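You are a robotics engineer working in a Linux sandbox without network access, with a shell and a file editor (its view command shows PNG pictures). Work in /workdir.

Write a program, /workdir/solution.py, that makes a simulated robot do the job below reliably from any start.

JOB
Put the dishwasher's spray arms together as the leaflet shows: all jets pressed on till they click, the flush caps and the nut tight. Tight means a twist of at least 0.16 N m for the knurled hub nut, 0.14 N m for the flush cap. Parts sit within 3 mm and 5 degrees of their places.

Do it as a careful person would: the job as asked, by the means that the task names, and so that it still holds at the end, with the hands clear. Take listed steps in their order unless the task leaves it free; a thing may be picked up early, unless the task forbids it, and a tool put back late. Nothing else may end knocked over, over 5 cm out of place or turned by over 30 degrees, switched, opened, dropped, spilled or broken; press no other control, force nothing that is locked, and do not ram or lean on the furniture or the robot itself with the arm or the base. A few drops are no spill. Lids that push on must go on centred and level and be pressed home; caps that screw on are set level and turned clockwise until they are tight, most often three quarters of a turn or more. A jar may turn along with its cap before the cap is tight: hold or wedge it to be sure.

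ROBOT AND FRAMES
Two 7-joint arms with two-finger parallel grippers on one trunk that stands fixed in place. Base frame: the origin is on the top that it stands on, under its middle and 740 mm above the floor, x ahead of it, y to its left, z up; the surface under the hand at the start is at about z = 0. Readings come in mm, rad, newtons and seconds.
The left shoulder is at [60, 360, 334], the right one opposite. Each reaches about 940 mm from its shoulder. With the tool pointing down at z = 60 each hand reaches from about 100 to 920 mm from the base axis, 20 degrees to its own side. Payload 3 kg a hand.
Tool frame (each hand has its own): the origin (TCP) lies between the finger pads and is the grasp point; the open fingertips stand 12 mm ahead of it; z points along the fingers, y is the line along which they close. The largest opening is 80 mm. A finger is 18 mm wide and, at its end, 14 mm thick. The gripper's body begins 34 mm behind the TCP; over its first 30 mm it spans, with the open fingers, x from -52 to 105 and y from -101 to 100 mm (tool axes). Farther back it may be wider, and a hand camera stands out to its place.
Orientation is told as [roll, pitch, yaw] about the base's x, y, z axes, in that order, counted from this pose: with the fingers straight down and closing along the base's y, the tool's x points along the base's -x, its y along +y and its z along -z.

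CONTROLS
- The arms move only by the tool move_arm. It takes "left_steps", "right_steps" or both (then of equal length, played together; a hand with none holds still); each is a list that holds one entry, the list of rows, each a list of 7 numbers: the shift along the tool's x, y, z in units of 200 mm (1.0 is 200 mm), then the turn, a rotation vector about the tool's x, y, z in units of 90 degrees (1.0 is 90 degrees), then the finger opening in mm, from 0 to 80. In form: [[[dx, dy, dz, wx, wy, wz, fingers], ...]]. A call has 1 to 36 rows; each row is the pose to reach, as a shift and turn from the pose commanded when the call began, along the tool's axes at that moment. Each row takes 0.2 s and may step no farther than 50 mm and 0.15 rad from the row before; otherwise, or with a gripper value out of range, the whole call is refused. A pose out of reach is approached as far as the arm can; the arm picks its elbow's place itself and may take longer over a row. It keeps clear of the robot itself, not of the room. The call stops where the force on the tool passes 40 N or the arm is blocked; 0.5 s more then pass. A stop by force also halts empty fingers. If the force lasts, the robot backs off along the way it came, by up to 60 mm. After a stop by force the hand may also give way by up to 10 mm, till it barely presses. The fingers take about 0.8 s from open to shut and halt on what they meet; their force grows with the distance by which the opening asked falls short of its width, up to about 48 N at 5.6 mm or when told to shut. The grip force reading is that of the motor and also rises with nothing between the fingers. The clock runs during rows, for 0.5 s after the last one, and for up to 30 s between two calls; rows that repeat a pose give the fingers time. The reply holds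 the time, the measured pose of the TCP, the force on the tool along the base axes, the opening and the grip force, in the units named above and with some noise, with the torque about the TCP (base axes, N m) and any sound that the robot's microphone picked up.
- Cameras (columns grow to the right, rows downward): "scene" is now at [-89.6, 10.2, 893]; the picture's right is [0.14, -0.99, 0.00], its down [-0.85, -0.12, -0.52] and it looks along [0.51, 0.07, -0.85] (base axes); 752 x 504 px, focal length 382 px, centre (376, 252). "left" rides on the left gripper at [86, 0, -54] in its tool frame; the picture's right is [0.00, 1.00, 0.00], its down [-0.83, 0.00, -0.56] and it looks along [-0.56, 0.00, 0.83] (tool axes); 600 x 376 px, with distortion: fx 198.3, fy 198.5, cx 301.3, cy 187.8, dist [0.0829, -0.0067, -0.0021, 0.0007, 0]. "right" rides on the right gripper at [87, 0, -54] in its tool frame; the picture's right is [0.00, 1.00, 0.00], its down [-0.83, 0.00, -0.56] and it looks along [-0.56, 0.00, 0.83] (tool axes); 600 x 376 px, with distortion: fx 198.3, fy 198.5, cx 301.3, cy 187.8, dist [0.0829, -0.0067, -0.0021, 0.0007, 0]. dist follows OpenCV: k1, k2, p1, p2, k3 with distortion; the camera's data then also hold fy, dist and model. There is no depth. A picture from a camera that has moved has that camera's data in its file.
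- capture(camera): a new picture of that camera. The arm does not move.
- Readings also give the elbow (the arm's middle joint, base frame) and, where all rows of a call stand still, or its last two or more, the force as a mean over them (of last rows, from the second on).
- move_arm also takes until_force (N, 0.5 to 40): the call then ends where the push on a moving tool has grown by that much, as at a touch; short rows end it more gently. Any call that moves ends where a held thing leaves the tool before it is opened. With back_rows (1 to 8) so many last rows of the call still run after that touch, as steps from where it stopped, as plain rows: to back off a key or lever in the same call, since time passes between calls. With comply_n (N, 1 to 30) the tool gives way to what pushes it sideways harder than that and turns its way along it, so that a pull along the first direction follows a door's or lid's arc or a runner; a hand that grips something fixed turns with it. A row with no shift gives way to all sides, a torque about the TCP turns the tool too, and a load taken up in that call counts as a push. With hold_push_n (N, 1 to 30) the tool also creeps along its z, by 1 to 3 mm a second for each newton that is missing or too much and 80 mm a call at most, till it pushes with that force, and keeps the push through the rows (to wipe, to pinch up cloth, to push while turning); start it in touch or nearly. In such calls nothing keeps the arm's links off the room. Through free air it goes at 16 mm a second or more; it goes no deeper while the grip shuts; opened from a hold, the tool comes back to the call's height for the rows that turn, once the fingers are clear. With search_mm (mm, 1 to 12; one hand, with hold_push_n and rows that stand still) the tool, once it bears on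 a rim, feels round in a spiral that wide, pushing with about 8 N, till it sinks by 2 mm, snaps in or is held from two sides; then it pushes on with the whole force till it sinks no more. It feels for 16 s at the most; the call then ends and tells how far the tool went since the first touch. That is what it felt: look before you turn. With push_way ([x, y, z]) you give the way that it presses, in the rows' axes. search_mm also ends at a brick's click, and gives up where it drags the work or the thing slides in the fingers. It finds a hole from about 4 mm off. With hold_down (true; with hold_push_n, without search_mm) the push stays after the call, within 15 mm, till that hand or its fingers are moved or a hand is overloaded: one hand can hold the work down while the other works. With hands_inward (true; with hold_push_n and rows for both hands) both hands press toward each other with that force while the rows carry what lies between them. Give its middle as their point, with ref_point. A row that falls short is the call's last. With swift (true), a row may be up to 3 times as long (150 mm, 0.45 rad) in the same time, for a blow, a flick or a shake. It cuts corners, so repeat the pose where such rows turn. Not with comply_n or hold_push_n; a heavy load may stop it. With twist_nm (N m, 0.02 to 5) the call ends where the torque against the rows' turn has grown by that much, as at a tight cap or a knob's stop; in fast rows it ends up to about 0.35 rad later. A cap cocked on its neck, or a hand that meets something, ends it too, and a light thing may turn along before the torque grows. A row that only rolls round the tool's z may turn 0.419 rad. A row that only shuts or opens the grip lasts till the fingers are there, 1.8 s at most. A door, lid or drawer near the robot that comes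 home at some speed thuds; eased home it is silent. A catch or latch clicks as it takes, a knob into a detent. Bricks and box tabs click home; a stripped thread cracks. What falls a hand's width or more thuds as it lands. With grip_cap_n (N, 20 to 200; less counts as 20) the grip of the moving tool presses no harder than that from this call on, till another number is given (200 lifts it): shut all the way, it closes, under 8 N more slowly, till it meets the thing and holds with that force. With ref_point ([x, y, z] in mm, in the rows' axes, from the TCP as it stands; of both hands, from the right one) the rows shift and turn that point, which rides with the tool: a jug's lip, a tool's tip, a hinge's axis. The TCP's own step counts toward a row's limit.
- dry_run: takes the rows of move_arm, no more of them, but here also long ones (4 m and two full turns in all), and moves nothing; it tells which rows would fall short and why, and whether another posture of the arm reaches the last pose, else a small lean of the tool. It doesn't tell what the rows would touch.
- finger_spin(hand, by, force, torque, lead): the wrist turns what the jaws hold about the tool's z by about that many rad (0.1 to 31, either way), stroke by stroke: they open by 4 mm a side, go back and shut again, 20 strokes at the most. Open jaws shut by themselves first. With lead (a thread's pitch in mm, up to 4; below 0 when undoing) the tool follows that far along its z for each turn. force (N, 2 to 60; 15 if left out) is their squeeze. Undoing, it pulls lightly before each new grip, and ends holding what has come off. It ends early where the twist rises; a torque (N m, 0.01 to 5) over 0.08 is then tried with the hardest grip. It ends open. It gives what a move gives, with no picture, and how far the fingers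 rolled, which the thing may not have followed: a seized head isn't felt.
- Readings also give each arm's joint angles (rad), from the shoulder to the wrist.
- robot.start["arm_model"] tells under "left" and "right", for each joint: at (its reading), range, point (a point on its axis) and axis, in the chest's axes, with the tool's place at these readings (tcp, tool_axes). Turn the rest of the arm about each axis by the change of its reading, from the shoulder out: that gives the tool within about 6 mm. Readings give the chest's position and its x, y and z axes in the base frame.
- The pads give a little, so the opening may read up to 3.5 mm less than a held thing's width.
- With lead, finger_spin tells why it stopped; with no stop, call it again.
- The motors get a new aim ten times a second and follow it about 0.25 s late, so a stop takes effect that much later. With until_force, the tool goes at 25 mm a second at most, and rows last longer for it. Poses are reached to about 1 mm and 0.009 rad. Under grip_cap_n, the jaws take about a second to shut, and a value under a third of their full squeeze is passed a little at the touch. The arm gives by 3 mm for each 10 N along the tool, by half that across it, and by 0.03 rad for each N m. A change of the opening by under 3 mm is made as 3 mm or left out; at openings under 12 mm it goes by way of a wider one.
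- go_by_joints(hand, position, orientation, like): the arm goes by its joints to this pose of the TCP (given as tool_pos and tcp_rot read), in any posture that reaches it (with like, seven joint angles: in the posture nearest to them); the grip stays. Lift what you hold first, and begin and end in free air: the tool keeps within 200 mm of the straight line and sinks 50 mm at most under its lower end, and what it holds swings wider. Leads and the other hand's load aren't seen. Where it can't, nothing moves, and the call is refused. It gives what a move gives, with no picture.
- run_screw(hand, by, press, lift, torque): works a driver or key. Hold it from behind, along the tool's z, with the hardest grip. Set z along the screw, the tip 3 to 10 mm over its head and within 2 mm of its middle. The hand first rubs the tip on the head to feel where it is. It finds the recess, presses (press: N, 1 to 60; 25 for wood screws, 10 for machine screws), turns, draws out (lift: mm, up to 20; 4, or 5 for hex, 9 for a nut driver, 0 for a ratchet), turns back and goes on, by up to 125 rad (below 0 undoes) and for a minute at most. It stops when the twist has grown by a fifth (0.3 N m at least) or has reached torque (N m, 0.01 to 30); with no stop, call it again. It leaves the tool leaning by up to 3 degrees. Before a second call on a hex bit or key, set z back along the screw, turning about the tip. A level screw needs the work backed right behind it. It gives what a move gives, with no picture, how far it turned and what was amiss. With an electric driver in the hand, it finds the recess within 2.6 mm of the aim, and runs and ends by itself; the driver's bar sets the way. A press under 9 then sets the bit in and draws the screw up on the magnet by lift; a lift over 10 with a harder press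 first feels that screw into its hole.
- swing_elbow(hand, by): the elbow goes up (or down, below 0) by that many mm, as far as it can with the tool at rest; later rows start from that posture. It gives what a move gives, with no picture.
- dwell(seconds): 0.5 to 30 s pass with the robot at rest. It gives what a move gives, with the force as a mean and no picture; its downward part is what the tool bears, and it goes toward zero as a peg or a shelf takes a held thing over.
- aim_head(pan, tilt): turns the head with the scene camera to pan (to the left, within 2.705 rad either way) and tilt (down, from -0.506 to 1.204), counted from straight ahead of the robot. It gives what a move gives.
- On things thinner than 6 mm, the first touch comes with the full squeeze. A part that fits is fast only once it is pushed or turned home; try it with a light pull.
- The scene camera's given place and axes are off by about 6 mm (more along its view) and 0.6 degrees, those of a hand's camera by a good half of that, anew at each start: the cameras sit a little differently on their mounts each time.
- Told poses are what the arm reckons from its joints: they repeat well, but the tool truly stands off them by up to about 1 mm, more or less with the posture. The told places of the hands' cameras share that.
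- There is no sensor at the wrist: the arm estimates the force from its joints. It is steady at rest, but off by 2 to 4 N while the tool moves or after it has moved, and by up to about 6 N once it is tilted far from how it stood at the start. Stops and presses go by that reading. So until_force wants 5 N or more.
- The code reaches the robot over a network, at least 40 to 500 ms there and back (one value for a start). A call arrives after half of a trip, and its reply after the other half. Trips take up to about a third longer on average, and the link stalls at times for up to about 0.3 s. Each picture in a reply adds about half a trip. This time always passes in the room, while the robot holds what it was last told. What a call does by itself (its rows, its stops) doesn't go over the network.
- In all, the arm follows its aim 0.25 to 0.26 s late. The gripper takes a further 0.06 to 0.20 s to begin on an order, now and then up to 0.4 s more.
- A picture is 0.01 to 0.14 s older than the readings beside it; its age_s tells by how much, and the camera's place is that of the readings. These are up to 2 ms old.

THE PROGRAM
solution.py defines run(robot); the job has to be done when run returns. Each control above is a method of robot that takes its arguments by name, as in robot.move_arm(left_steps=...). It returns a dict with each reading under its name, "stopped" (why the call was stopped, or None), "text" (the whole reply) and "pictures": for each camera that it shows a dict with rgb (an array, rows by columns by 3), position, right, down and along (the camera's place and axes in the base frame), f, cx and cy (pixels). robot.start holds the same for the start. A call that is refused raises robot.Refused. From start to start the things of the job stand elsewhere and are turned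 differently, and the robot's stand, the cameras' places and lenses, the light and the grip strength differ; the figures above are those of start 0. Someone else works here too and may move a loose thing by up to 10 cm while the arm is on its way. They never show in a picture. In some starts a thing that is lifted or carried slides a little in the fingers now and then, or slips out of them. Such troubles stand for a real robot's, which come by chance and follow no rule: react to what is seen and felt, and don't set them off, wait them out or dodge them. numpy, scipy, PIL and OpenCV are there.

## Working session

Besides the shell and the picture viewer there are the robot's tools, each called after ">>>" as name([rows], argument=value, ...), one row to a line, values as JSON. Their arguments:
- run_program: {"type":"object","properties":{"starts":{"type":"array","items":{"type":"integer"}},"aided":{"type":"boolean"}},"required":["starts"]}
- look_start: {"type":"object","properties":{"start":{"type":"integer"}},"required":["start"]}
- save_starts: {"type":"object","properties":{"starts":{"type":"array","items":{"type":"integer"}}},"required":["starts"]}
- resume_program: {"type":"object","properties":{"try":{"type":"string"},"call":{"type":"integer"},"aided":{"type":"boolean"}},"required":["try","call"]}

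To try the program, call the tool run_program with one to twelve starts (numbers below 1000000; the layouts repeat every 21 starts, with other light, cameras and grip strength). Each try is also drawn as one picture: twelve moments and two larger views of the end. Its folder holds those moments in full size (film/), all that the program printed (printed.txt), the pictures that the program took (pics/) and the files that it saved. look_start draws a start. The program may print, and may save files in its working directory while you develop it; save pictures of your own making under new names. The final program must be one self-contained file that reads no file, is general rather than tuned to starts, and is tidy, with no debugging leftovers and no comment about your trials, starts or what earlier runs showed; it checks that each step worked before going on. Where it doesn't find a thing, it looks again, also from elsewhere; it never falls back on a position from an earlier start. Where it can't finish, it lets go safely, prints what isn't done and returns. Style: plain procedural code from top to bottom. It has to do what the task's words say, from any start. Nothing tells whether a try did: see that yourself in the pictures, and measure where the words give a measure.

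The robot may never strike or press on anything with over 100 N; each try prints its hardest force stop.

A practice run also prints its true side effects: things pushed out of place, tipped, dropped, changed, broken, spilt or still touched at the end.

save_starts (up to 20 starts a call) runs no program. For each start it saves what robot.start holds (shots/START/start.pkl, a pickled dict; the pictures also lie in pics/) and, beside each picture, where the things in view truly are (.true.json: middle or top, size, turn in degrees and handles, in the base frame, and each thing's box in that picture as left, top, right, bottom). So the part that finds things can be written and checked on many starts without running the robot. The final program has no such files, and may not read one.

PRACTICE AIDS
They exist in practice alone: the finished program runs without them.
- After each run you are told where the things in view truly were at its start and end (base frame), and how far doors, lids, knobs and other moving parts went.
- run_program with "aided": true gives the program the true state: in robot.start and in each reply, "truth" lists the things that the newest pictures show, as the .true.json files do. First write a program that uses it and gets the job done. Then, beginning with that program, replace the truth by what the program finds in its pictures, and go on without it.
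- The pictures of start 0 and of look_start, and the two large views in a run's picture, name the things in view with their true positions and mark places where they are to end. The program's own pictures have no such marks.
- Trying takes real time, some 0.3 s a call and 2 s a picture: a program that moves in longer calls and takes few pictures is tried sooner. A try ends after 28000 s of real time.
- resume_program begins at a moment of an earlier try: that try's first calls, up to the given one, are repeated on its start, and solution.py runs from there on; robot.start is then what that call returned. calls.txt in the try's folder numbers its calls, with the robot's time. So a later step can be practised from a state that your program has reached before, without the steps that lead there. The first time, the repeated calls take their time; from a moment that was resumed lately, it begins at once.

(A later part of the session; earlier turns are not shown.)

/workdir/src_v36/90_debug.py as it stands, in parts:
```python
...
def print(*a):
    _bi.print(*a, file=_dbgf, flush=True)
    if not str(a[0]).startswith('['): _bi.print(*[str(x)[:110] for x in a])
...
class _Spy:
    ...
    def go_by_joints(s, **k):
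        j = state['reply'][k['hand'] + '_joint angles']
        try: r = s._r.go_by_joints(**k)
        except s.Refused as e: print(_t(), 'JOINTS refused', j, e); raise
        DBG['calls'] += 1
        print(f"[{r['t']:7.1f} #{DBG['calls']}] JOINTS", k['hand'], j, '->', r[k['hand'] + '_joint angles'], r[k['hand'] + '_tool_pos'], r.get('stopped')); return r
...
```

>>> run_program(starts=[20,105,106,107,108,109,110,111,112,113,114,115], aided=false)

```text
start 20: the program ran to its end; ended at 1156 s after 877 calls; force stops 0; side effects: none; picture: runs/037_start20/film.png
truly, at the start (base frame, mm): wash arm middle [469.0, 127.0, 34.0], turned -86.0 degrees; hub seal middle [363.0, -264.0, 14.0], turned -91.0 degrees; rinse arm middle [477.0, -189.0, 15.0], turned -91.0 degrees; bearing washer middle [417.0, -265.0, 14.0], turned -91.0 degrees; knurled hub nut middle [475.0, -266.0, 11.0], turned -91.0 degrees; blue wash jet middle [324.0, 528.0, 13.0], turned -90.0 degrees; blue wash jet middle [493.0, 456.0, 13.0], turned -151.0 degrees; blue wash jet middle [382.0, 528.0, 13.0], turned -90.0 degrees; blue wash jet middle [575.0, 446.0, 13.0], turned 132.0 degrees; blue wash jet middle [439.0, 528.0, 13.0], turned -90.0 degrees; blue wash jet middle [340.0, 374.0, 9.0], turned 150.0 degrees; flush cap middle [535.0, -267.0, 11.0], turned -91.0 degrees; flush cap middle [593.0, -268.0, 11.0], turned -91.0 degrees; red rinse jet middle [497.0, 528.0, 13.0], turned -90.0 degrees; white rinse jet middle [581.0, 287.0, 9.0], turned 37.0 degrees; white rinse jet middle [554.0, 527.0, 13.0], turned -90.0 degrees
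truly, at the end (base frame, mm): wash arm middle [463.0, 123.0, 34.0], turned -89.0 degrees; rinse arm middle [463.0, 123.0, 43.0], turned -88.0 degrees; bearing washer middle [463.0, 123.0, 50.0], turned -91.0 degrees; knurled hub nut middle [463.0, 123.0, 59.0], turned -90.0 degrees; blue wash jet middle [465.0, 11.0, 29.0], turned -92.0 degrees; blue wash jet middle [461.0, 193.0, 29.0], turned -154.0 degrees; blue wash jet middle [466.0, -31.0, 29.0], turned -93.0 degrees; blue wash jet middle [460.0, 235.0, 29.0], turned 130.0 degrees; blue wash jet middle [464.0, 53.0, 29.0], turned -92.0 degrees; blue wash jet middle [459.0, 277.0, 29.0], turned 138.0 degrees; flush cap middle [468.0, -85.0, 27.0], turned -94.0 degrees; flush cap middle [458.0, 331.0, 27.0], turned -95.0 degrees; red rinse jet middle [339.0, 118.0, 56.0], turned -90.0 degrees; white rinse jet middle [535.0, 126.0, 56.0], turned 37.0 degrees; white rinse jet middle [391.0, 120.0, 56.0], turned -89.0 degrees; red rinse jet middle [587.0, 128.0, 56.0], turned 133.0 degrees
truly, parts that move: burger press plunger slides from 0 (shut) to 85 (open) mm: -0 at the start, -0 to -0 on the way, -0 at the end; salad spinner lid turns from 0 (shut) to 105 (open) degrees: -0 at the start, -0 to -0 on the way, -0 at the end
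press on the blue jet at 154 mm: the blue jet is no longer where it was seen
The spray arms are assembled.

start 105: the program ran to its end; ended at 1252 s after 839 calls; force stops 0; side effects: none; picture: runs/037_start105/film.png
truly, at the start (base frame, mm): wash arm middle [482.0, 114.0, 34.0], turned -88.0 degrees; hub seal middle [365.0, -265.0, 14.0], turned -89.0 degrees; rinse arm middle [476.0, -186.0, 15.0], turned -89.0 degrees; bearing washer middle [419.0, -264.0, 14.0], turned -89.0 degrees; knurled hub nut middle [477.0, -263.0, 11.0], turned -89.0 degrees; blue wash jet middle [338.0, 523.0, 13.0], turned -88.0 degrees; blue wash jet middle [350.0, 369.0, 9.0], turned 54.0 degrees; blue wash jet middle [396.0, 525.0, 13.0], turned -88.0 degrees; blue wash jet middle [502.0, 450.0, 13.0], turned 107.0 degrees; blue wash jet middle [453.0, 527.0, 13.0], turned -88.0 degrees; blue wash jet middle [519.0, 371.0, 9.0], turned -4.0 degrees; flush cap middle [537.0, -263.0, 11.0], turned -89.0 degrees; flush cap middle [595.0, -262.0, 11.0], turned -89.0 degrees; red rinse jet middle [511.0, 529.0, 13.0], turned -88.0 degrees; white rinse jet middle [584.0, 314.0, 9.0], turned 49.0 degrees; white rinse jet middle [568.0, 531.0, 13.0], turned -88.0 degrees
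truly, at the end (base frame, mm): wash arm middle [481.0, 112.0, 34.0], turned -88.0 degrees; rinse arm middle [481.0, 112.0, 43.0], turned -88.0 degrees; bearing washer middle [481.0, 112.0, 50.0], turned -88.0 degrees; knurled hub nut middle [481.0, 112.0, 59.0], turned -89.0 degrees; blue wash jet middle [485.0, 0.0, 29.0], turned -88.0 degrees; blue wash jet middle [483.0, 42.0, 29.0], turned 54.0 degrees; blue wash jet middle [486.0, -42.0, 29.0], turned -89.0 degrees; blue wash jet middle [477.0, 223.0, 29.0], turned 106.0 degrees; blue wash jet middle [479.0, 182.0, 29.0], turned -88.0 degrees; blue wash jet middle [476.0, 265.0, 29.0], turned -5.0 degrees; flush cap middle [488.0, -96.0, 27.0], turned -89.0 degrees; flush cap middle [474.0, 319.0, 27.0], turned -89.0 degrees; red rinse jet middle [357.0, 106.0, 56.0], turned -88.0 degrees; white rinse jet middle [552.0, 115.0, 56.0], turned 49.0 degrees; white rinse jet middle [409.0, 109.0, 56.0], turned -87.0 degrees; red rinse jet middle [604.0, 117.0, 56.0], turned 54.0 degrees
The spray arms are assembled.

start 106: the program ran to its end; ended at 1140 s after 892 calls; force stops 1, the hardest at 40 N; side effects: none; picture: runs/037_start106/film.png
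truly, at the start (base frame, mm): wash arm middle [452.0, 33.0, 34.0], turned 89.0 degrees; hub seal middle [376.0, -363.0, 14.0], turned -88.0 degrees; rinse arm middle [485.0, -281.0, 15.0], turned -88.0 degrees; bearing washer middle [430.0, -361.0, 14.0], turned -88.0 degrees; knurled hub nut middle [488.0, -358.0, 11.0], turned -88.0 degrees; blue wash jet middle [325.0, 410.0, 13.0], turned -90.0 degrees; blue wash jet middle [551.0, 155.0, 9.0], turned -118.0 degrees; blue wash jet middle [383.0, 410.0, 13.0], turned -90.0 degrees; blue wash jet middle [549.0, 225.0, 9.0], turned 117.0 degrees; blue wash jet middle [440.0, 410.0, 13.0], turned -90.0 degrees; blue wash jet middle [414.0, 303.0, 13.0], turned 108.0 degrees; flush cap middle [548.0, -356.0, 11.0], turned -88.0 degrees; flush cap middle [606.0, -353.0, 11.0], turned -88.0 degrees; red rinse jet middle [498.0, 410.0, 13.0], turned -90.0 degrees; white rinse jet middle [411.0, 349.0, 13.0], turned -4.0 degrees; white rinse jet middle [555.0, 410.0, 13.0], turned -90.0 degrees
truly, at the end (base frame, mm): wash arm middle [454.0, 32.0, 34.0], turned 88.0 degrees; rinse arm middle [453.0, 32.0, 43.0], turned -91.0 degrees; bearing washer middle [453.0, 32.0, 50.0], turned -88.0 degrees; knurled hub nut middle [454.0, 32.0, 59.0], turned -87.0 degrees; blue wash jet middle [451.0, -80.0, 29.0], turned -90.0 degrees; blue wash jet middle [458.0, 186.0, 29.0], turned -118.0 degrees; blue wash jet middle [449.0, -122.0, 29.0], turned -91.0 degrees; blue wash jet middle [457.0, 144.0, 29.0], turned 117.0 degrees; blue wash jet middle [452.0, -38.0, 29.0], turned -90.0 degrees; blue wash jet middle [456.0, 102.0, 29.0], turned 112.0 degrees; flush cap middle [448.0, -176.0, 27.0], turned -139.0 degrees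; flush cap middle [460.0, 240.0, 27.0], turned -85.0 degrees; red rinse jet middle [329.0, 35.0, 56.0], turned -90.0 degrees; white rinse jet middle [381.0, 34.0, 56.0], turned -3.0 degrees; white rinse jet middle [525.0, 31.0, 56.0], turned -89.0 degrees; red rinse jet middle [577.0, 29.0, 56.0], turned 40.0 degrees
truly, parts that move: salad spinner lid turns from 0 (shut) to 105 (open) degrees: -0 at the start, -0 to -0 on the way, -0 at the end
The spray arms are assembled.

start 107: the program ran to its end; ended at 1298 s after 920 calls; force stops 0; side effects: none; picture: runs/037_start107/film.png
truly, at the start (base frame, mm): wash arm middle [437.0, 16.0, 34.0], turned -90.0 degrees; hub seal middle [338.0, -355.0, 14.0], turned -91.0 degrees; rinse arm middle [452.0, -280.0, 15.0], turned -91.0 degrees; bearing washer middle [392.0, -356.0, 14.0], turned -91.0 degrees; knurled hub nut middle [450.0, -357.0, 11.0], turned -91.0 degrees; blue wash jet middle [336.0, 392.0, 13.0], turned -83.0 degrees; blue wash jet middle [357.0, 333.0, 13.0], turned 51.0 degrees; blue wash jet middle [393.0, 399.0, 13.0], turned -83.0 degrees; blue wash jet middle [537.0, 172.0, 9.0], turned -120.0 degrees; blue wash jet middle [450.0, 406.0, 13.0], turned -83.0 degrees; blue wash jet middle [516.0, 236.0, 9.0], turned 33.0 degrees; flush cap middle [510.0, -359.0, 11.0], turned -91.0 degrees; flush cap middle [568.0, -360.0, 11.0], turned -91.0 degrees; red rinse jet middle [507.0, 412.0, 13.0], turned -83.0 degrees; white rinse jet middle [464.0, 348.0, 13.0], turned 44.0 degrees; white rinse jet middle [565.0, 419.0, 13.0], turned -83.0 degrees
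truly, at the end (base frame, mm): wash arm middle [437.0, 13.0, 34.0], turned -90.0 degrees; rinse arm middle [437.0, 13.0, 43.0], turned 91.0 degrees; bearing washer middle [437.0, 13.0, 50.0], turned -89.0 degrees; knurled hub nut middle [437.0, 13.0, 59.0], turned -91.0 degrees; blue wash jet middle [437.0, -99.0, 29.0], turned -77.0 degrees; blue wash jet middle [437.0, -141.0, 29.0], turned 51.0 degrees; blue wash jet middle [437.0, -57.0, 29.0], turned -82.0 degrees; blue wash jet middle [437.0, 167.0, 29.0], turned -120.0 degrees; blue wash jet middle [437.0, 83.0, 29.0], turned -82.0 degrees; blue wash jet middle [437.0, 125.0, 29.0], turned 32.0 degrees; flush cap middle [437.0, -195.0, 27.0], turned -91.0 degrees; flush cap middle [437.0, 221.0, 27.0], turned -92.0 degrees; red rinse jet middle [313.0, 11.0, 56.0], turned -83.0 degrees; white rinse jet middle [365.0, 12.0, 56.0], turned 44.0 degrees; white rinse jet middle [509.0, 14.0, 56.0], turned -82.0 degrees; red rinse jet middle [561.0, 14.0, 56.0], turned 113.0 degrees
put on the rinse arm: the rinse arm slipped out of the fingers
put on the rinse arm: the fingers shut on no rinse arm
The spray arms are assembled.

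start 108: the program ran to its end; ended at 1319 s after 854 calls; force stops 0; side effects: none; picture: runs/037_start108/film.png
truly, at the start (base frame, mm): wash arm middle [485.0, 133.0, 34.0], turned -92.0 degrees; hub seal middle [352.0, -257.0, 14.0], turned -93.0 degrees; rinse arm middle [468.0, -187.0, 15.0], turned -93.0 degrees; bearing washer middle [406.0, -260.0, 14.0], turned -93.0 degrees; knurled hub nut middle [464.0, -263.0, 11.0], turned -93.0 degrees; blue wash jet middle [333.0, 501.0, 13.0], turned -86.0 degrees; blue wash jet middle [562.0, 286.0, 9.0], turned -88.0 degrees; blue wash jet middle [391.0, 504.0, 13.0], turned -86.0 degrees; blue wash jet middle [539.0, 407.0, 13.0], turned -59.0 degrees; blue wash jet middle [448.0, 508.0, 13.0], turned -86.0 degrees; blue wash jet middle [343.0, 434.0, 13.0], turned -108.0 degrees; flush cap middle [524.0, -267.0, 11.0], turned -93.0 degrees; flush cap middle [582.0, -270.0, 11.0], turned -93.0 degrees; red rinse jet middle [505.0, 511.0, 13.0], turned -86.0 degrees; white rinse jet middle [581.0, 338.0, 9.0], turned -94.0 degrees; white rinse jet middle [563.0, 515.0, 13.0], turned -86.0 degrees
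truly, at the end (base frame, mm): wash arm middle [487.0, 127.0, 34.0], turned -92.0 degrees; hub seal middle [488.0, 127.0, 30.0], turned -94.0 degrees; rinse arm middle [488.0, 127.0, 43.0], turned -92.0 degrees; bearing washer middle [488.0, 127.0, 50.0], turned -92.0 degrees; knurled hub nut middle [487.0, 127.0, 59.0], turned -94.0 degrees; blue wash jet middle [483.0, 15.0, 29.0], turned -85.0 degrees; blue wash jet middle [493.0, 281.0, 29.0], turned -88.0 degrees; blue wash jet middle [481.0, -27.0, 29.0], turned -86.0 degrees; blue wash jet middle [492.0, 239.0, 29.0], turned -68.0 degrees; blue wash jet middle [490.0, 197.0, 29.0], turned -82.0 degrees; blue wash jet middle [485.0, 57.0, 29.0], turned -109.0 degrees; flush cap middle [479.0, -81.0, 27.0], turned -109.0 degrees; flush cap middle [495.0, 335.0, 27.0], turned -96.0 degrees; red rinse jet middle [612.0, 122.0, 56.0], turned -68.0 degrees; white rinse jet middle [560.0, 124.0, 56.0], turned -96.0 degrees; white rinse jet middle [416.0, 130.0, 56.0], turned -89.0 degrees
The spray arms are assembled.

start 109: the program ran to its end; ended at 1323 s after 970 calls; force stops 0; side effects: none; picture: runs/037_start109/film.png
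truly, at the start (base frame, mm): wash arm middle [420.0, 18.0, 34.0], turned -95.0 degrees; hub seal middle [328.0, -360.0, 14.0], turned -90.0 degrees; rinse arm middle [440.0, -283.0, 15.0], turned -90.0 degrees; bearing washer middle [382.0, -360.0, 14.0], turned -90.0 degrees; knurled hub nut middle [440.0, -360.0, 11.0], turned -90.0 degrees; blue wash jet middle [325.0, 410.0, 13.0], turned -90.0 degrees; blue wash jet middle [565.0, 217.0, 9.0], turned 13.0 degrees; blue wash jet middle [383.0, 410.0, 13.0], turned -90.0 degrees; blue wash jet middle [440.0, 317.0, 13.0], turned -81.0 degrees; blue wash jet middle [440.0, 410.0, 13.0], turned -90.0 degrees; blue wash jet middle [516.0, 241.0, 9.0], turned -167.0 degrees; flush cap middle [500.0, -360.0, 11.0], turned -90.0 degrees; flush cap middle [558.0, -360.0, 11.0], turned -90.0 degrees; red rinse jet middle [498.0, 410.0, 13.0], turned -90.0 degrees; white rinse jet middle [490.0, 313.0, 13.0], turned 22.0 degrees; white rinse jet middle [555.0, 410.0, 13.0], turned -90.0 degrees
truly, at the end (base frame, mm): wash arm middle [413.0, 22.0, 34.0], turned -95.0 degrees; rinse arm middle [413.0, 22.0, 43.0], turned -95.0 degrees; bearing washer middle [413.0, 22.0, 50.0], turned -90.0 degrees; knurled hub nut middle [413.0, 22.0, 59.0], turned -88.0 degrees; blue wash jet middle [407.0, -48.0, 29.0], turned -89.0 degrees; blue wash jet middle [425.0, 176.0, 29.0], turned 14.0 degrees; blue wash jet middle [404.0, -90.0, 29.0], turned -90.0 degrees; blue wash jet middle [400.0, -131.0, 29.0], turned -81.0 degrees; blue wash jet middle [418.0, 92.0, 29.0], turned -98.0 degrees; blue wash jet middle [422.0, 134.0, 29.0], turned -166.0 degrees; flush cap middle [396.0, -185.0, 27.0], turned -90.0 degrees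; flush cap middle [429.0, 229.0, 27.0], turned -87.0 degrees; red rinse jet middle [537.0, 11.0, 56.0], turned -90.0 degrees; white rinse jet middle [342.0, 29.0, 56.0], turned 23.0 degrees; white rinse jet middle [485.0, 15.0, 56.0], turned -91.0 degrees; red rinse jet middle [290.0, 34.0, 56.0], turned -50.0 degrees
press on the blue jet at -112 mm: the blue jet is no longer where it was seen
press on the white jet at 72 mm: the white jet does not go on
press on the white jet at 72 mm: the right hand did not get to [285.  42.  98.]: out of reach
The spray arms are assembled.

start 110: the program ran to its end; ended at 1462 s after 863 calls; force stops 0; side effects: none; picture: runs/037_start110/film.png
truly, at the start (base frame, mm): wash arm middle [436.0, 43.0, 34.0], turned -91.0 degrees; hub seal middle [356.0, -371.0, 14.0], turned -86.0 degrees; rinse arm middle [463.0, -286.0, 15.0], turned -86.0 degrees; bearing washer middle [410.0, -367.0, 14.0], turned -86.0 degrees; knurled hub nut middle [468.0, -363.0, 11.0], turned -86.0 degrees; blue wash jet middle [327.0, 416.0, 13.0], turned -90.0 degrees; blue wash jet middle [326.0, 333.0, 13.0], turned 78.0 degrees; blue wash jet middle [385.0, 416.0, 13.0], turned -90.0 degrees; blue wash jet middle [422.0, 351.0, 13.0], turned -66.0 degrees; blue wash jet middle [442.0, 417.0, 13.0], turned -90.0 degrees; blue wash jet middle [550.0, 203.0, 9.0], turned 49.0 degrees; flush cap middle [528.0, -359.0, 11.0], turned -86.0 degrees; flush cap middle [586.0, -355.0, 11.0], turned -86.0 degrees; red rinse jet middle [500.0, 417.0, 13.0], turned -90.0 degrees; white rinse jet middle [566.0, 326.0, 13.0], turned -30.0 degrees; white rinse jet middle [557.0, 418.0, 13.0], turned -90.0 degrees
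truly, at the end (base frame, mm): wash arm middle [433.0, 36.0, 34.0], turned -93.0 degrees; rinse arm middle [433.0, 36.0, 43.0], turned -93.0 degrees; bearing washer middle [433.0, 36.0, 50.0], turned -86.0 degrees; knurled hub nut middle [433.0, 36.0, 59.0], turned -85.0 degrees; blue wash jet middle [437.0, 106.0, 29.0], turned -91.0 degrees; blue wash jet middle [439.0, 148.0, 29.0], turned 76.0 degrees; blue wash jet middle [430.0, -34.0, 29.0], turned -90.0 degrees; blue wash jet middle [425.0, -118.0, 29.0], turned -67.0 degrees; blue wash jet middle [427.0, -76.0, 29.0], turned -89.0 degrees; blue wash jet middle [441.0, 189.0, 29.0], turned 48.0 degrees; flush cap middle [422.0, -172.0, 27.0], turned -86.0 degrees; flush cap middle [444.0, 243.0, 27.0], turned -86.0 degrees; red rinse jet middle [557.0, 28.0, 56.0], turned -90.0 degrees; white rinse jet middle [505.0, 31.0, 56.0], turned -30.0 degrees; white rinse jet middle [361.0, 40.0, 56.0], turned -89.0 degrees; red rinse jet middle [309.0, 43.0, 56.0], turned -132.0 degrees
The spray arms are assembled.

start 111: the program ran to its end; ended at 1429 s after 841 calls; force stops 0; side effects: none; picture: runs/037_start111/film.png
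truly, at the start (base frame, mm): wash arm middle [447.0, 107.0, 34.0], turned -86.0 degrees; hub seal middle [328.0, -260.0, 14.0], turned -90.0 degrees; rinse arm middle [440.0, -183.0, 15.0], turned -90.0 degrees; bearing washer middle [382.0, -260.0, 14.0], turned -90.0 degrees; knurled hub nut middle [440.0, -260.0, 11.0], turned -90.0 degrees; blue wash jet middle [334.0, 534.0, 13.0], turned -85.0 degrees; blue wash jet middle [324.0, 378.0, 9.0], turned -85.0 degrees; blue wash jet middle [392.0, 538.0, 13.0], turned -85.0 degrees; blue wash jet middle [540.0, 255.0, 9.0], turned 21.0 degrees; blue wash jet middle [449.0, 543.0, 13.0], turned -85.0 degrees; blue wash jet middle [597.0, 451.0, 13.0], turned 84.0 degrees; flush cap middle [500.0, -260.0, 11.0], turned -90.0 degrees; flush cap middle [558.0, -260.0, 11.0], turned -90.0 degrees; red rinse jet middle [506.0, 547.0, 13.0], turned -85.0 degrees; white rinse jet middle [401.0, 440.0, 13.0], turned -172.0 degrees; white rinse jet middle [564.0, 552.0, 13.0], turned -85.0 degrees
truly, at the end (base frame, mm): wash arm middle [442.0, 107.0, 34.0], turned -87.0 degrees; rinse arm middle [442.0, 107.0, 43.0], turned -87.0 degrees; bearing washer middle [442.0, 107.0, 50.0], turned -74.0 degrees; knurled hub nut middle [442.0, 107.0, 59.0], turned -90.0 degrees; blue wash jet middle [447.0, -5.0, 29.0], turned -84.0 degrees; blue wash jet middle [438.0, 177.0, 29.0], turned -84.0 degrees; blue wash jet middle [449.0, -47.0, 29.0], turned -86.0 degrees; blue wash jet middle [434.0, 261.0, 29.0], turned 20.0 degrees; blue wash jet middle [445.0, 37.0, 29.0], turned -85.0 degrees; blue wash jet middle [436.0, 219.0, 29.0], turned 83.0 degrees; flush cap middle [452.0, -101.0, 27.0], turned -91.0 degrees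; flush cap middle [432.0, 315.0, 27.0], turned -102.0 degrees; red rinse jet middle [566.0, 113.0, 56.0], turned -86.0 degrees; white rinse jet middle [370.0, 103.0, 56.0], turned -172.0 degrees; white rinse jet middle [514.0, 111.0, 56.0], turned -86.0 degrees; red rinse jet middle [318.0, 101.0, 56.0], turned -23.0 degrees
truly, parts that move: burger press plunger slides from 0 (shut) to 85 (open) mm: -0 at the start, -0 to -0 on the way, -0 at the end
The spray arms are assembled.

start 112: the program ran to its end; ended at 1391 s after 917 calls; force stops 0; side effects: none; picture: runs/037_start112/film.png
truly, at the start (base frame, mm): wash arm middle [476.0, 122.0, 34.0], turned 89.0 degrees; hub seal middle [328.0, -260.0, 14.0], turned -90.0 degrees; rinse arm middle [440.0, -183.0, 15.0], turned -90.0 degrees; bearing washer middle [382.0, -260.0, 14.0], turned -90.0 degrees; knurled hub nut middle [440.0, -260.0, 11.0], turned -90.0 degrees; blue wash jet middle [325.0, 510.0, 13.0], turned -90.0 degrees; blue wash jet middle [324.0, 365.0, 9.0], turned 174.0 degrees; blue wash jet middle [383.0, 510.0, 13.0], turned -90.0 degrees; blue wash jet middle [397.0, 449.0, 13.0], turned -83.0 degrees; blue wash jet middle [440.0, 510.0, 13.0], turned -90.0 degrees; blue wash jet middle [564.0, 288.0, 9.0], turned 78.0 degrees; flush cap middle [500.0, -260.0, 11.0], turned -90.0 degrees; flush cap middle [558.0, -260.0, 11.0], turned -90.0 degrees; red rinse jet middle [498.0, 510.0, 13.0], turned -90.0 degrees; white rinse jet middle [529.0, 451.0, 13.0], turned -31.0 degrees; white rinse jet middle [555.0, 510.0, 13.0], turned -90.0 degrees
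truly, at the end (base frame, mm): wash arm middle [470.0, 114.0, 34.0], turned 87.0 degrees; rinse arm middle [470.0, 114.0, 43.0], turned 88.0 degrees; bearing washer middle [470.0, 114.0, 50.0], turned -92.0 degrees; knurled hub nut middle [470.0, 114.0, 59.0], turned -90.0 degrees; blue wash jet middle [474.0, 184.0, 29.0], turned -91.0 degrees; blue wash jet middle [475.0, 226.0, 29.0], turned -99.0 degrees; blue wash jet middle [465.0, 2.0, 29.0], turned -90.0 degrees; blue wash jet middle [464.0, -40.0, 29.0], turned -83.0 degrees; blue wash jet middle [467.0, 44.0, 29.0], turned -91.0 degrees; blue wash jet middle [477.0, 268.0, 29.0], turned 78.0 degrees; flush cap middle [461.0, -94.0, 27.0], turned -91.0 degrees; flush cap middle [480.0, 322.0, 27.0], turned -90.0 degrees; red rinse jet middle [594.0, 110.0, 56.0], turned -90.0 degrees; white rinse jet middle [398.0, 117.0, 56.0], turned -31.0 degrees; white rinse jet middle [542.0, 112.0, 56.0], turned -90.0 degrees; red rinse jet middle [346.0, 118.0, 56.0], turned -162.0 degrees
press on the blue jet at 112 mm: the grip missed the blue jet
press on the blue jet at 154 mm: the blue jet is no longer where it was seen
put on the rinse arm: the right hand did not get to [ 439. -183.  110.]: stopped in row 3 (right hand): the held thing left the tool; the commanded pose is now the measured one
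while clearing the hands: the rinse arm slipped out of the fingers
The spray arms are assembled.

start 113: the program ran to its end; ended at 1265 s after 850 calls; force stops 0; side effects: none; picture: runs/037_start113/film.png
truly, at the start (base frame, mm): wash arm middle [441.0, -38.0, 34.0], turned -93.0 degrees; hub seal middle [338.0, -418.0, 14.0], turned -88.0 degrees; rinse arm middle [447.0, -337.0, 15.0], turned -88.0 degrees; bearing washer middle [392.0, -416.0, 14.0], turned -88.0 degrees; knurled hub nut middle [450.0, -414.0, 11.0], turned -88.0 degrees; blue wash jet middle [316.0, 380.0, 13.0], turned -85.0 degrees; blue wash jet middle [525.0, 183.0, 9.0], turned 20.0 degrees; blue wash jet middle [373.0, 385.0, 13.0], turned -85.0 degrees; blue wash jet middle [380.0, 292.0, 13.0], turned 132.0 degrees; blue wash jet middle [430.0, 390.0, 13.0], turned -85.0 degrees; blue wash jet middle [540.0, 226.0, 9.0], turned 9.0 degrees; flush cap middle [510.0, -412.0, 11.0], turned -88.0 degrees; flush cap middle [568.0, -410.0, 11.0], turned -88.0 degrees; red rinse jet middle [488.0, 395.0, 13.0], turned -85.0 degrees; white rinse jet middle [531.0, 303.0, 13.0], turned 160.0 degrees; white rinse jet middle [545.0, 399.0, 13.0], turned -85.0 degrees
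truly, at the end (base frame, mm): wash arm middle [436.0, -44.0, 34.0], turned -94.0 degrees; rinse arm middle [436.0, -44.0, 43.0], turned -94.0 degrees; bearing washer middle [436.0, -44.0, 50.0], turned -87.0 degrees; knurled hub nut middle [436.0, -44.0, 59.0], turned -87.0 degrees; blue wash jet middle [431.0, -113.0, 29.0], turned -83.0 degrees; blue wash jet middle [446.0, 110.0, 29.0], turned 20.0 degrees; blue wash jet middle [428.0, -155.0, 29.0], turned -85.0 degrees; blue wash jet middle [425.0, -197.0, 29.0], turned 131.0 degrees; blue wash jet middle [441.0, 26.0, 29.0], turned -83.0 degrees; blue wash jet middle [444.0, 68.0, 29.0], turned 10.0 degrees; flush cap middle [422.0, -251.0, 27.0], turned -87.0 degrees; flush cap middle [450.0, 164.0, 27.0], turned -88.0 degrees; red rinse jet middle [560.0, -52.0, 56.0], turned -85.0 degrees; white rinse jet middle [508.0, -48.0, 56.0], turned 160.0 degrees; white rinse jet middle [364.0, -39.0, 56.0], turned -85.0 degrees; red rinse jet middle [312.0, -36.0, 56.0], turned -16.0 degrees
The spray arms are assembled.

start 114: the program ran to its end; ended at 1201 s after 854 calls; force stops 0; side effects: none; picture: runs/037_start114/film.png
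truly, at the start (base frame, mm): wash arm middle [454.0, 109.0, 34.0], turned -87.0 degrees; hub seal middle [344.0, -264.0, 14.0], turned -88.0 degrees; rinse arm middle [454.0, -184.0, 15.0], turned -88.0 degrees; bearing washer middle [398.0, -263.0, 14.0], turned -88.0 degrees; knurled hub nut middle [456.0, -261.0, 11.0], turned -88.0 degrees; blue wash jet middle [325.0, 510.0, 13.0], turned -90.0 degrees; blue wash jet middle [336.0, 419.0, 13.0], turned -5.0 degrees; blue wash jet middle [383.0, 510.0, 13.0], turned -90.0 degrees; blue wash jet middle [537.0, 454.0, 13.0], turned -31.0 degrees; blue wash jet middle [440.0, 510.0, 13.0], turned -90.0 degrees; blue wash jet middle [418.0, 439.0, 13.0], turned 73.0 degrees; flush cap middle [516.0, -259.0, 11.0], turned -88.0 degrees; flush cap middle [574.0, -258.0, 11.0], turned -88.0 degrees; red rinse jet middle [498.0, 510.0, 13.0], turned -90.0 degrees; white rinse jet middle [395.0, 402.0, 13.0], turned 15.0 degrees; white rinse jet middle [555.0, 510.0, 13.0], turned -90.0 degrees
truly, at the end (base frame, mm): wash arm middle [447.0, 108.0, 34.0], turned -87.0 degrees; rinse arm middle [446.0, 109.0, 43.0], turned -88.0 degrees; bearing washer middle [447.0, 109.0, 50.0], turned -89.0 degrees; knurled hub nut middle [447.0, 108.0, 59.0], turned -88.0 degrees; blue wash jet middle [444.0, 178.0, 29.0], turned -90.0 degrees; blue wash jet middle [442.0, 220.0, 29.0], turned -7.0 degrees; blue wash jet middle [450.0, 39.0, 29.0], turned -90.0 degrees; blue wash jet middle [440.0, 262.0, 29.0], turned -33.0 degrees; blue wash jet middle [452.0, -3.0, 29.0], turned -90.0 degrees; blue wash jet middle [454.0, -45.0, 29.0], turned 73.0 degrees; flush cap middle [456.0, -99.0, 27.0], turned -89.0 degrees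; flush cap middle [437.0, 316.0, 27.0], turned -88.0 degrees; red rinse jet middle [570.0, 114.0, 56.0], turned -90.0 degrees; white rinse jet middle [375.0, 106.0, 56.0], turned 14.0 degrees; white rinse jet middle [518.0, 112.0, 56.0], turned -90.0 degrees; red rinse jet middle [323.0, 104.0, 56.0], turned 14.0 degrees
The spray arms are assembled.

start 115: the program ran to its end; ended at 1427 s after 1013 calls; force stops 0; side effects: none; picture: runs/037_start115/film.png
truly, at the start (base frame, mm): wash arm middle [452.0, 120.0, 34.0], turned -85.0 degrees; hub seal middle [363.0, -264.0, 14.0], turned -92.0 degrees; rinse arm middle [477.0, -190.0, 15.0], turned -92.0 degrees; bearing washer middle [416.0, -265.0, 14.0], turned -92.0 degrees; knurled hub nut middle [474.0, -267.0, 11.0], turned -92.0 degrees; blue wash jet middle [325.0, 510.0, 13.0], turned -90.0 degrees; blue wash jet middle [324.0, 367.0, 9.0], turned 30.0 degrees; blue wash jet middle [383.0, 510.0, 13.0], turned -90.0 degrees; blue wash jet middle [369.0, 452.0, 13.0], turned 142.0 degrees; blue wash jet middle [440.0, 510.0, 13.0], turned -90.0 degrees; blue wash jet middle [517.0, 408.0, 13.0], turned 179.0 degrees; flush cap middle [534.0, -269.0, 11.0], turned -92.0 degrees; flush cap middle [592.0, -271.0, 11.0], turned -92.0 degrees; red rinse jet middle [498.0, 510.0, 13.0], turned -90.0 degrees; white rinse jet middle [555.0, 510.0, 13.0], turned -90.0 degrees; red rinse jet middle [586.0, 420.0, 13.0], turned -125.0 degrees
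truly, at the end (base frame, mm): wash arm middle [452.0, 120.0, 34.0], turned -85.0 degrees; hub seal middle [452.0, 120.0, 30.0], turned -91.0 degrees; rinse arm middle [452.0, 120.0, 43.0], turned 94.0 degrees; bearing washer middle [452.0, 120.0, 50.0], turned -97.0 degrees; knurled hub nut middle [452.0, 120.0, 59.0], turned -90.0 degrees; blue wash jet middle [443.0, 232.0, 29.0], turned -90.0 degrees; blue wash jet middle [439.0, 274.0, 29.0], turned 118.0 degrees; blue wash jet middle [460.0, 8.0, 29.0], turned -110.0 degrees; blue wash jet middle [464.0, -34.0, 29.0], turned 141.0 degrees; blue wash jet middle [457.0, 50.0, 29.0], turned -90.0 degrees; blue wash jet middle [446.0, 190.0, 29.0], turned 179.0 degrees; flush cap middle [468.0, -87.0, 27.0], turned -94.0 degrees; flush cap middle [435.0, 327.0, 27.0], turned -93.0 degrees; red rinse jet middle [576.0, 128.0, 56.0], turned -90.0 degrees; white rinse jet middle [524.0, 125.0, 56.0], turned -90.0 degrees; red rinse jet middle [587.0, 420.0, 13.0], turned -125.0 degrees
truly, parts that move: salad spinner lid turns from 0 (shut) to 105 (open) degrees: -0 at the start, -0 to -0 on the way, -0 at the end; salad spinner basket turns from 0 (shut) to 360 (open) degrees: -0 at the start, -0 to -0 on the way, -0 at the end
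e right hand did not get to [ 385. -350.  220.]: out of reach
press on the red jet at -124 mm: the right hand did not get to [ 385. -350.  220.]: out of reach
while clearing the hands: the right hand did not get to [ 385. -350.  220.]: out of reach
while clearing the hands: the right hand did not get to [ 385. -350.  220.]: out of reach
press on the red jet at -124 mm: the right hand did not get to [ 385. -350.  220.]: out of reach
while clearing the hands: the right hand did not get to [ 385. -350.  220.]: out of reach
while clearing the hands: the right hand did not get to [ 358. -265.  220.]: out of reach
press on the red jet at -124 mm: the right hand did not get to [ 358. -265.  220.]: out of reach
while clearing the hands: the right hand did not get to [ 358. -265.  220.]: out of reach
while clearing the hands: the right hand did not get to [ 358. -265.  220.]: out of reach
press on the red jet at -124 mm: the right hand did not get to [ 358. -265.  220.]: out of reach
while clearing the hands: the right hand did not get to [ 358. -265.  220.]: out of reach
while clearing the hands: the right hand did not get to [ 358. -265.  220.]: out of reach
press on the red jet at -124 mm: the right hand did not get to [ 358. -265.  220.]: out of reach
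while clearing the hands: the right hand did not get to [ 358. -265.  220.]: out of reach
while clearing the hands: the right hand did not get to [ 358. -265.  220.]: out of reach
press on the red jet at -124 mm: the right hand did not get to [ 358. -265.  220.]: out of reach
while clearing the hands: the right hand did not get to [ 358. -265.  220.]: out of reach
while clearing the hands: the right hand did not get to [ 358. -265.  220.]: out of reach
press on the red jet at -124 mm: the right hand did not get to [ 358. -265.  220.]: out of reach
while clearing the hands: the right hand did not get to [ 358. -265.  220.]: out of reach
while clearing the hands: the right hand did not get to [ 358. -265.  220.]: out of reach
press on the red jet at -124 mm: the right hand did not get to [ 358. -265.  220.]: out of reach
while clearing the hands: the right hand did not get to [ 358. -265.  220.]: out of reach
while clearing the hands: the right hand did not get to [ 358. -265.  220.]: out of reach
while clearing the hands: the right hand did not get to [ 358. -265.  220.]: out of reach
while clearing the hands: the right hand did not get to [ 358. -265.  220.]: out of reach
Not done: press on the red jet at -124 mm
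```

```bash
cd /workdir; head -12 runs/037_start115/printed.txt; wc -l runs/037_start115/calls.txt; sed -n 820,915p runs/037_start115/calls.txt | cut -c1-200
```

```text
press on the blue jet at 154 mm: the grip missed the blue jet
put on the rinse arm: the rinse arm slipped out of the fingers
put on the rinse arm: the rinse arm slipped out of the fingers
put on the rinse arm: the fingers shut on no rinse arm
press on the red jet at -124 mm: the right hand did not get to [ 385. -350.  220.]: out of reach
while clearing the hands: the right hand did not get to [ 385. -350.  220.]: out of reach
while clearing the hands: the right hand did not get to [ 385. -350.  220.]: out of reach
press on the red jet at -124 mm: the right hand did not get to [ 385. -350.  220.]: out of reach
while clearing the hands: the right hand did not get to [ 385. -350.  220.]: out of reach
while clearing the hands: the right hand did not get to [ 385. -350.  220.]: out of reach
press on the red jet at -124 mm: the right hand did not get to [ 385. -350.  220.]: out of reach
while clearing the hands: the right hand did not get to [ 385. -350.  220.]: out of reach
1013 runs/037_start115/calls.txt
820 1215.0 s capture
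821 1217.0 s move_arm
822 1217.1 s capture
823 1219.6 s move_arm
824 1222.2 s move_arm
825 1224.0 s move_arm
826 1226.8 s move_arm
827 1227.6 s move_arm
828 1228.4 s move_arm
829 1229.2 s move_arm
830 1230.0 s move_arm
831 1230.0 s capture
832 1232.0 s move_arm
833 1232.8 s move_arm
834 1233.6 s move_arm
835 1234.4 s move_arm
836 1235.2 s move_arm
837 1236.0 s move_arm
838 1236.8 s move_arm
839 1238.3 s move_arm
840 1239.3 s move_arm
841 1242.1 s move_arm
842 1243.8 s move_arm
843 1243.9 s capture
844 1246.0 s move_arm
845 1246.0 s capture
846 1248.7 s move_arm
847 1249.8 s move_arm
848 1250.0 s capture
849 1252.0 s move_arm
850 1252.1 s capture
851 1255.3 s move_arm
852 1255.4 s capture
853 1256.7 s move_arm
854 1256.8 s capture
855 1259.4 s move_arm
856 1259.5 s capture
857 1262.6 s move_arm
858 1263.4 s move_arm
859 1264.3 s move_arm
860 1264.4 s capture
861 1266.5 s move_arm
862 1267.7 s move_arm
863 1269.6 s move_arm
864 1272.6 s move_arm
865 1272.7 s capture
866 1274.0 s move_arm
867 1274.1 s capture
868 1276.2 s move_arm
869 1278.7 s move_arm
870 1280.5 s move_arm
871 1283.5 s move_arm
872 1284.3 s move_arm
873 1285.1 s move_arm
874 1285.9 s move_arm
875 1286.7 s move_arm
876 1286.8 s capture
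877 1288.5 s move_arm
878 1289.2 s move_arm
879 1290.0 s move_arm
880 1290.8 s move_arm
881 1291.6 s move_arm
882 1292.4 s move_arm
883 1294.0 s move_arm
884 1295.5 s move_arm
885 1296.5 s move_arm
886 1299.1 s move_arm
887 1300.9 s move_arm
888 1301.0 s capture
889 1303.0 s move_arm
890 1303.1 s capture
891 1304.1 s swing_elbow
892 1305.9 s move_arm
893 1307.0 s move_arm
894 1307.1 s capture
895 1308.8 s move_arm
896 1308.9 s capture
897 1312.7 s move_arm
898 1312.8 s capture
899 1313.1 s capture
900 1315.5 s move_arm
901 1315.5 s capture
902 1316.7 s move_arm
903 1316.8 s capture
904 1318.1 s move_arm
905 1318.2 s capture
906 1322.0 s move_arm
907 1322.8 s move_arm
908 1323.6 s move_arm
909 1323.7 s capture
910 1325.9 s move_arm
911 1326.9 s move_arm
912 1328.1 s move_arm
913 1331.9 s move_arm
914 1332.0 s capture
915 1334.4 s move_arm
```

View /workdir/runs/037_start115/film.png

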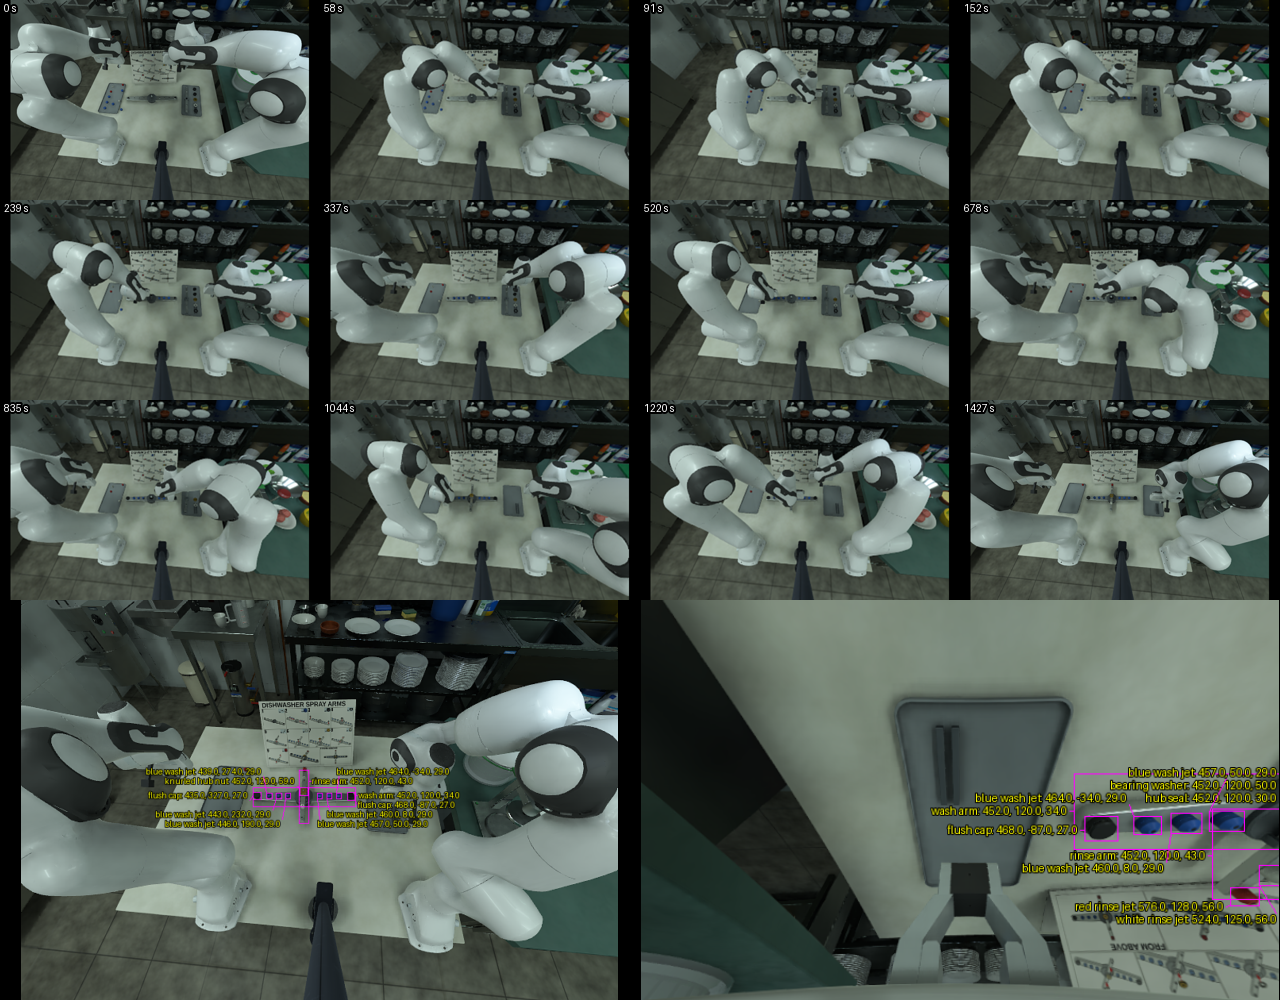

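```bash
cd /workdir && cp solution.py final_v36.py; sed -n 915,1013p runs/037_start115/calls.txt | awk '{printf "%s %s %s | ", $1,$2,$4; if (NR%5==0) print ""}'; echo; cat mkres.py; cat src/dbg.py | head -30; ls runs/037_start115 runs/037_start115/pics | tail -12
```

```text
915 1334.4 move_arm | 916 1334.5 capture | 917 1336.4 move_arm | 918 1338.8 move_arm | 919 1340.6 move_arm | 
920 1343.6 move_arm | 921 1344.4 move_arm | 922 1345.2 move_arm | 923 1346.0 move_arm | 924 1346.8 move_arm | 
925 1346.9 capture | 926 1348.7 move_arm | 927 1349.6 move_arm | 928 1350.4 move_arm | 929 1351.2 move_arm | 
930 1352.0 move_arm | 931 1352.8 move_arm | 932 1354.3 move_arm | 933 1356.3 move_arm | 934 1357.3 move_arm | 
935 1360.0 move_arm | 936 1361.4 move_arm | 937 1361.5 capture | 938 1363.2 move_arm | 939 1363.3 capture | 
940 1364.4 move_arm | 941 1365.4 move_arm | 942 1369.0 move_arm | 943 1369.8 move_arm | 944 1370.6 move_arm | 
945 1371.5 swing_elbow | 946 1372.3 move_arm | 947 1373.1 move_arm | 948 1374.0 swing_elbow | 949 1374.8 move_arm | 
950 1375.6 move_arm | 951 1376.5 swing_elbow | 952 1377.3 move_arm | 953 1378.1 move_arm | 954 1379.0 swing_elbow | 
955 1379.9 move_arm | 956 1380.7 move_arm | 957 1381.6 swing_elbow | 958 1382.3 move_arm | 959 1383.2 move_arm | 
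960 1384.0 swing_elbow | 961 1384.8 move_arm | 962 1385.6 move_arm | 963 1386.5 swing_elbow | 964 1387.3 move_arm | 
965 1388.1 move_arm | 966 1389.0 swing_elbow | 967 1389.8 move_arm | 968 1390.6 move_arm | 969 1391.5 swing_elbow | 
970 1392.3 move_arm | 971 1393.1 move_arm | 972 1393.9 move_arm | 973 1394.7 move_arm | 974 1395.5 move_arm | 
975 1396.3 move_arm | 976 1397.1 move_arm | 977 1397.9 move_arm | 978 1398.7 move_arm | 979 1399.5 move_arm | 
980 1400.3 move_arm | 981 1401.1 move_arm | 982 1401.9 move_arm | 983 1402.7 move_arm | 984 1403.5 move_arm | 
985 1404.3 move_arm | 986 1405.1 move_arm | 987 1405.9 move_arm | 988 1406.7 move_arm | 989 1407.5 move_arm | 
990 1408.3 move_arm | 991 1409.1 move_arm | 992 1409.9 move_arm | 993 1410.7 move_arm | 994 1411.5 move_arm | 
995 1412.3 move_arm | 996 1413.1 move_arm | 997 1413.9 move_arm | 998 1414.7 move_arm | 999 1415.5 move_arm | 
1000 1416.3 move_arm | 1001 1417.1 move_arm | 1002 1417.9 move_arm | 1003 1418.7 move_arm | 1004 1419.5 move_arm | 
1005 1420.3 move_arm | 1006 1421.1 move_arm | 1007 1421.9 move_arm | 1008 1422.7 move_arm | 1009 1423.5 move_arm | 
1010 1424.3 move_arm | 1011 1425.1 move_arm | 1012 1425.9 move_arm | 1013 1426.7 move_arm | 
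"""usage: mkres.py RUN 'step name' [extra.py]  -> builds solution.py that restores the state saved at that step"""
import sys,pickle,base64,subprocess
run,name=sys.argv[1:3]
S=pickle.load(open(f'runs/{run}/saved.pkl','rb'))
name=[k for k in S if name in k][0]
call,st=S[name]
txt=f'''
import base64 as _b
_ST=_pickle.loads(_b.b64decode({base64.b64encode(pickle.dumps(st))!r}))
_begin=begin
def begin(robot):
    state.update(_ST); state['reply']=robot.start; DBG['calls']={call}
    if 'after_restore' in globals(): after_restore(robot)
_plan=plan
def plan():
    p=_plan(); k=[s[0] for s in p].index({name!r}); return p[k:][:globals().get('NSTEPS',99)]
'''
if len(sys.argv)>3: txt+=open(sys.argv[3]).read()
open('/tmp/res.py','w').write(txt)
subprocess.run(['./build.sh','/tmp/res.py'])
print(run,name,'call',call)

KNOWN={'text','t','chest position','chest axes','head pan, tilt','pictures','truth'}
np.set_printoptions(suppress=True,precision=2,linewidth=200)
def show(tag,h):
    r=state['reply']; extra={k:v for k,v in r.items() if k not in KNOWN and not k.startswith(('left','right','stopped in')) and v is not None}
    print(f"{tag:10s} t={r['t']} {h[0]} p={r[h+'_tool_pos']} r={r[h+'_tcp_rot']} F={r[h+'_wrist_force']} T={r[h+'_torque']} w={r[h+'_gripper_width']} gf={r[h+'_gripper_force']}",extra)
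def truth(robot,h,names):
    r=robot.capture(camera=h)
    print('    ',' | '.join(f"{t['name']} {t['centre']} {t['yaw']} tilt {t['tilt']} {t['foot_top_z']}" for t in r.get('truth',[]) if any(n in t['name'] for n in names)))
    return r.get('truth',[])
def init0(robot):
    note(robot.start)
    state['left']={'width':80,'mount':np.array([0.55,-0.35,-6.8,4.0,-2.8,-3.2])}
    state['right']={'width':80,'mount':np.array([-3.4,-0.2,-6.7,-4.8,-1,8.3])}
MARKS=[(s,NIPPLE_TOP,2.8) for s in WASH_NIPPLES]+[(s,NECK_TOP,7.9) for s in NECKS]
def A(yaw=0,pitch=0,roll=0): return np.radians([yaw,pitch,roll])
def grey(pic): return np.log(pic['rgb'].mean(2)+8)
def xpick(robot,h,foot,rings,sign,tip,width,yaw=0,**kw):
    state[h]['width']=width
    p=tool(h)[0]
    follow(robot,h,[(at_height(p,110),tool(h)[1]),(at_height(foot,110),A(yaw)),(at_height(foot,foot[2]+80),A(yaw))])
    pic=look(robot,h); f,sh=outline(pic,foot,rings,grey(pic),sign); print('outline',f,sh)
    settle(robot,h,f+(tip+TIP)*UP,A(yaw)); show('at',h)
    off=tool(h)[0]-f
    fingers(robot,h,0,**kw); show('shut',h); look(robot,h)
    go(robot,h,at_height(f,110),A(yaw)); look(robot,h)
    return off
def xarm(robot,h,s,yaw=0,z=100):
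    arm=state.get('arm',np.array([481.5,113,np.radians(92.3)]))
    follow(robot,h,[(at_height(tool(h)[0],110),tool(h)[1]),(along_arm(arm,s,110),A(yaw)),(along_arm(arm,s,z),A(yaw))])
966_left.json
966_left.png
970_left.json
970_left.png
975_left.json
975_left.png
977_left.json
977_left.png
986_left.json
986_left.png
999_left.json
999_left.png
```

```bash
cd /workdir && cat > solution.py <<'E'
import numpy as np
def show(tag, r):
    print(tag, r['right_tool_pos'], r['right_tcp_rot'], r['right_joint angles'], r['right_elbow'], r.get('stopped'))
def run(robot):
    r = robot.start
    show('start', r)
    print(r['text'][:900])
    if 'arm_model' in r: print(r['arm_model']['right'])
    for like in ([0,0.3,0,2.0,0,0.6,0],):
        for pos in (r['right_tool_pos'], [385,-350,220], [450,-300,300]):
            try:
                q = robot.go_by_joints(hand='right', position=list(pos), orientation=[0,0,0], like=like); show('gbj', q); print(q['text'][:500]); break
            except robot.Refused as e: print('refused', pos, e)
E
```

```text
(no output)
```

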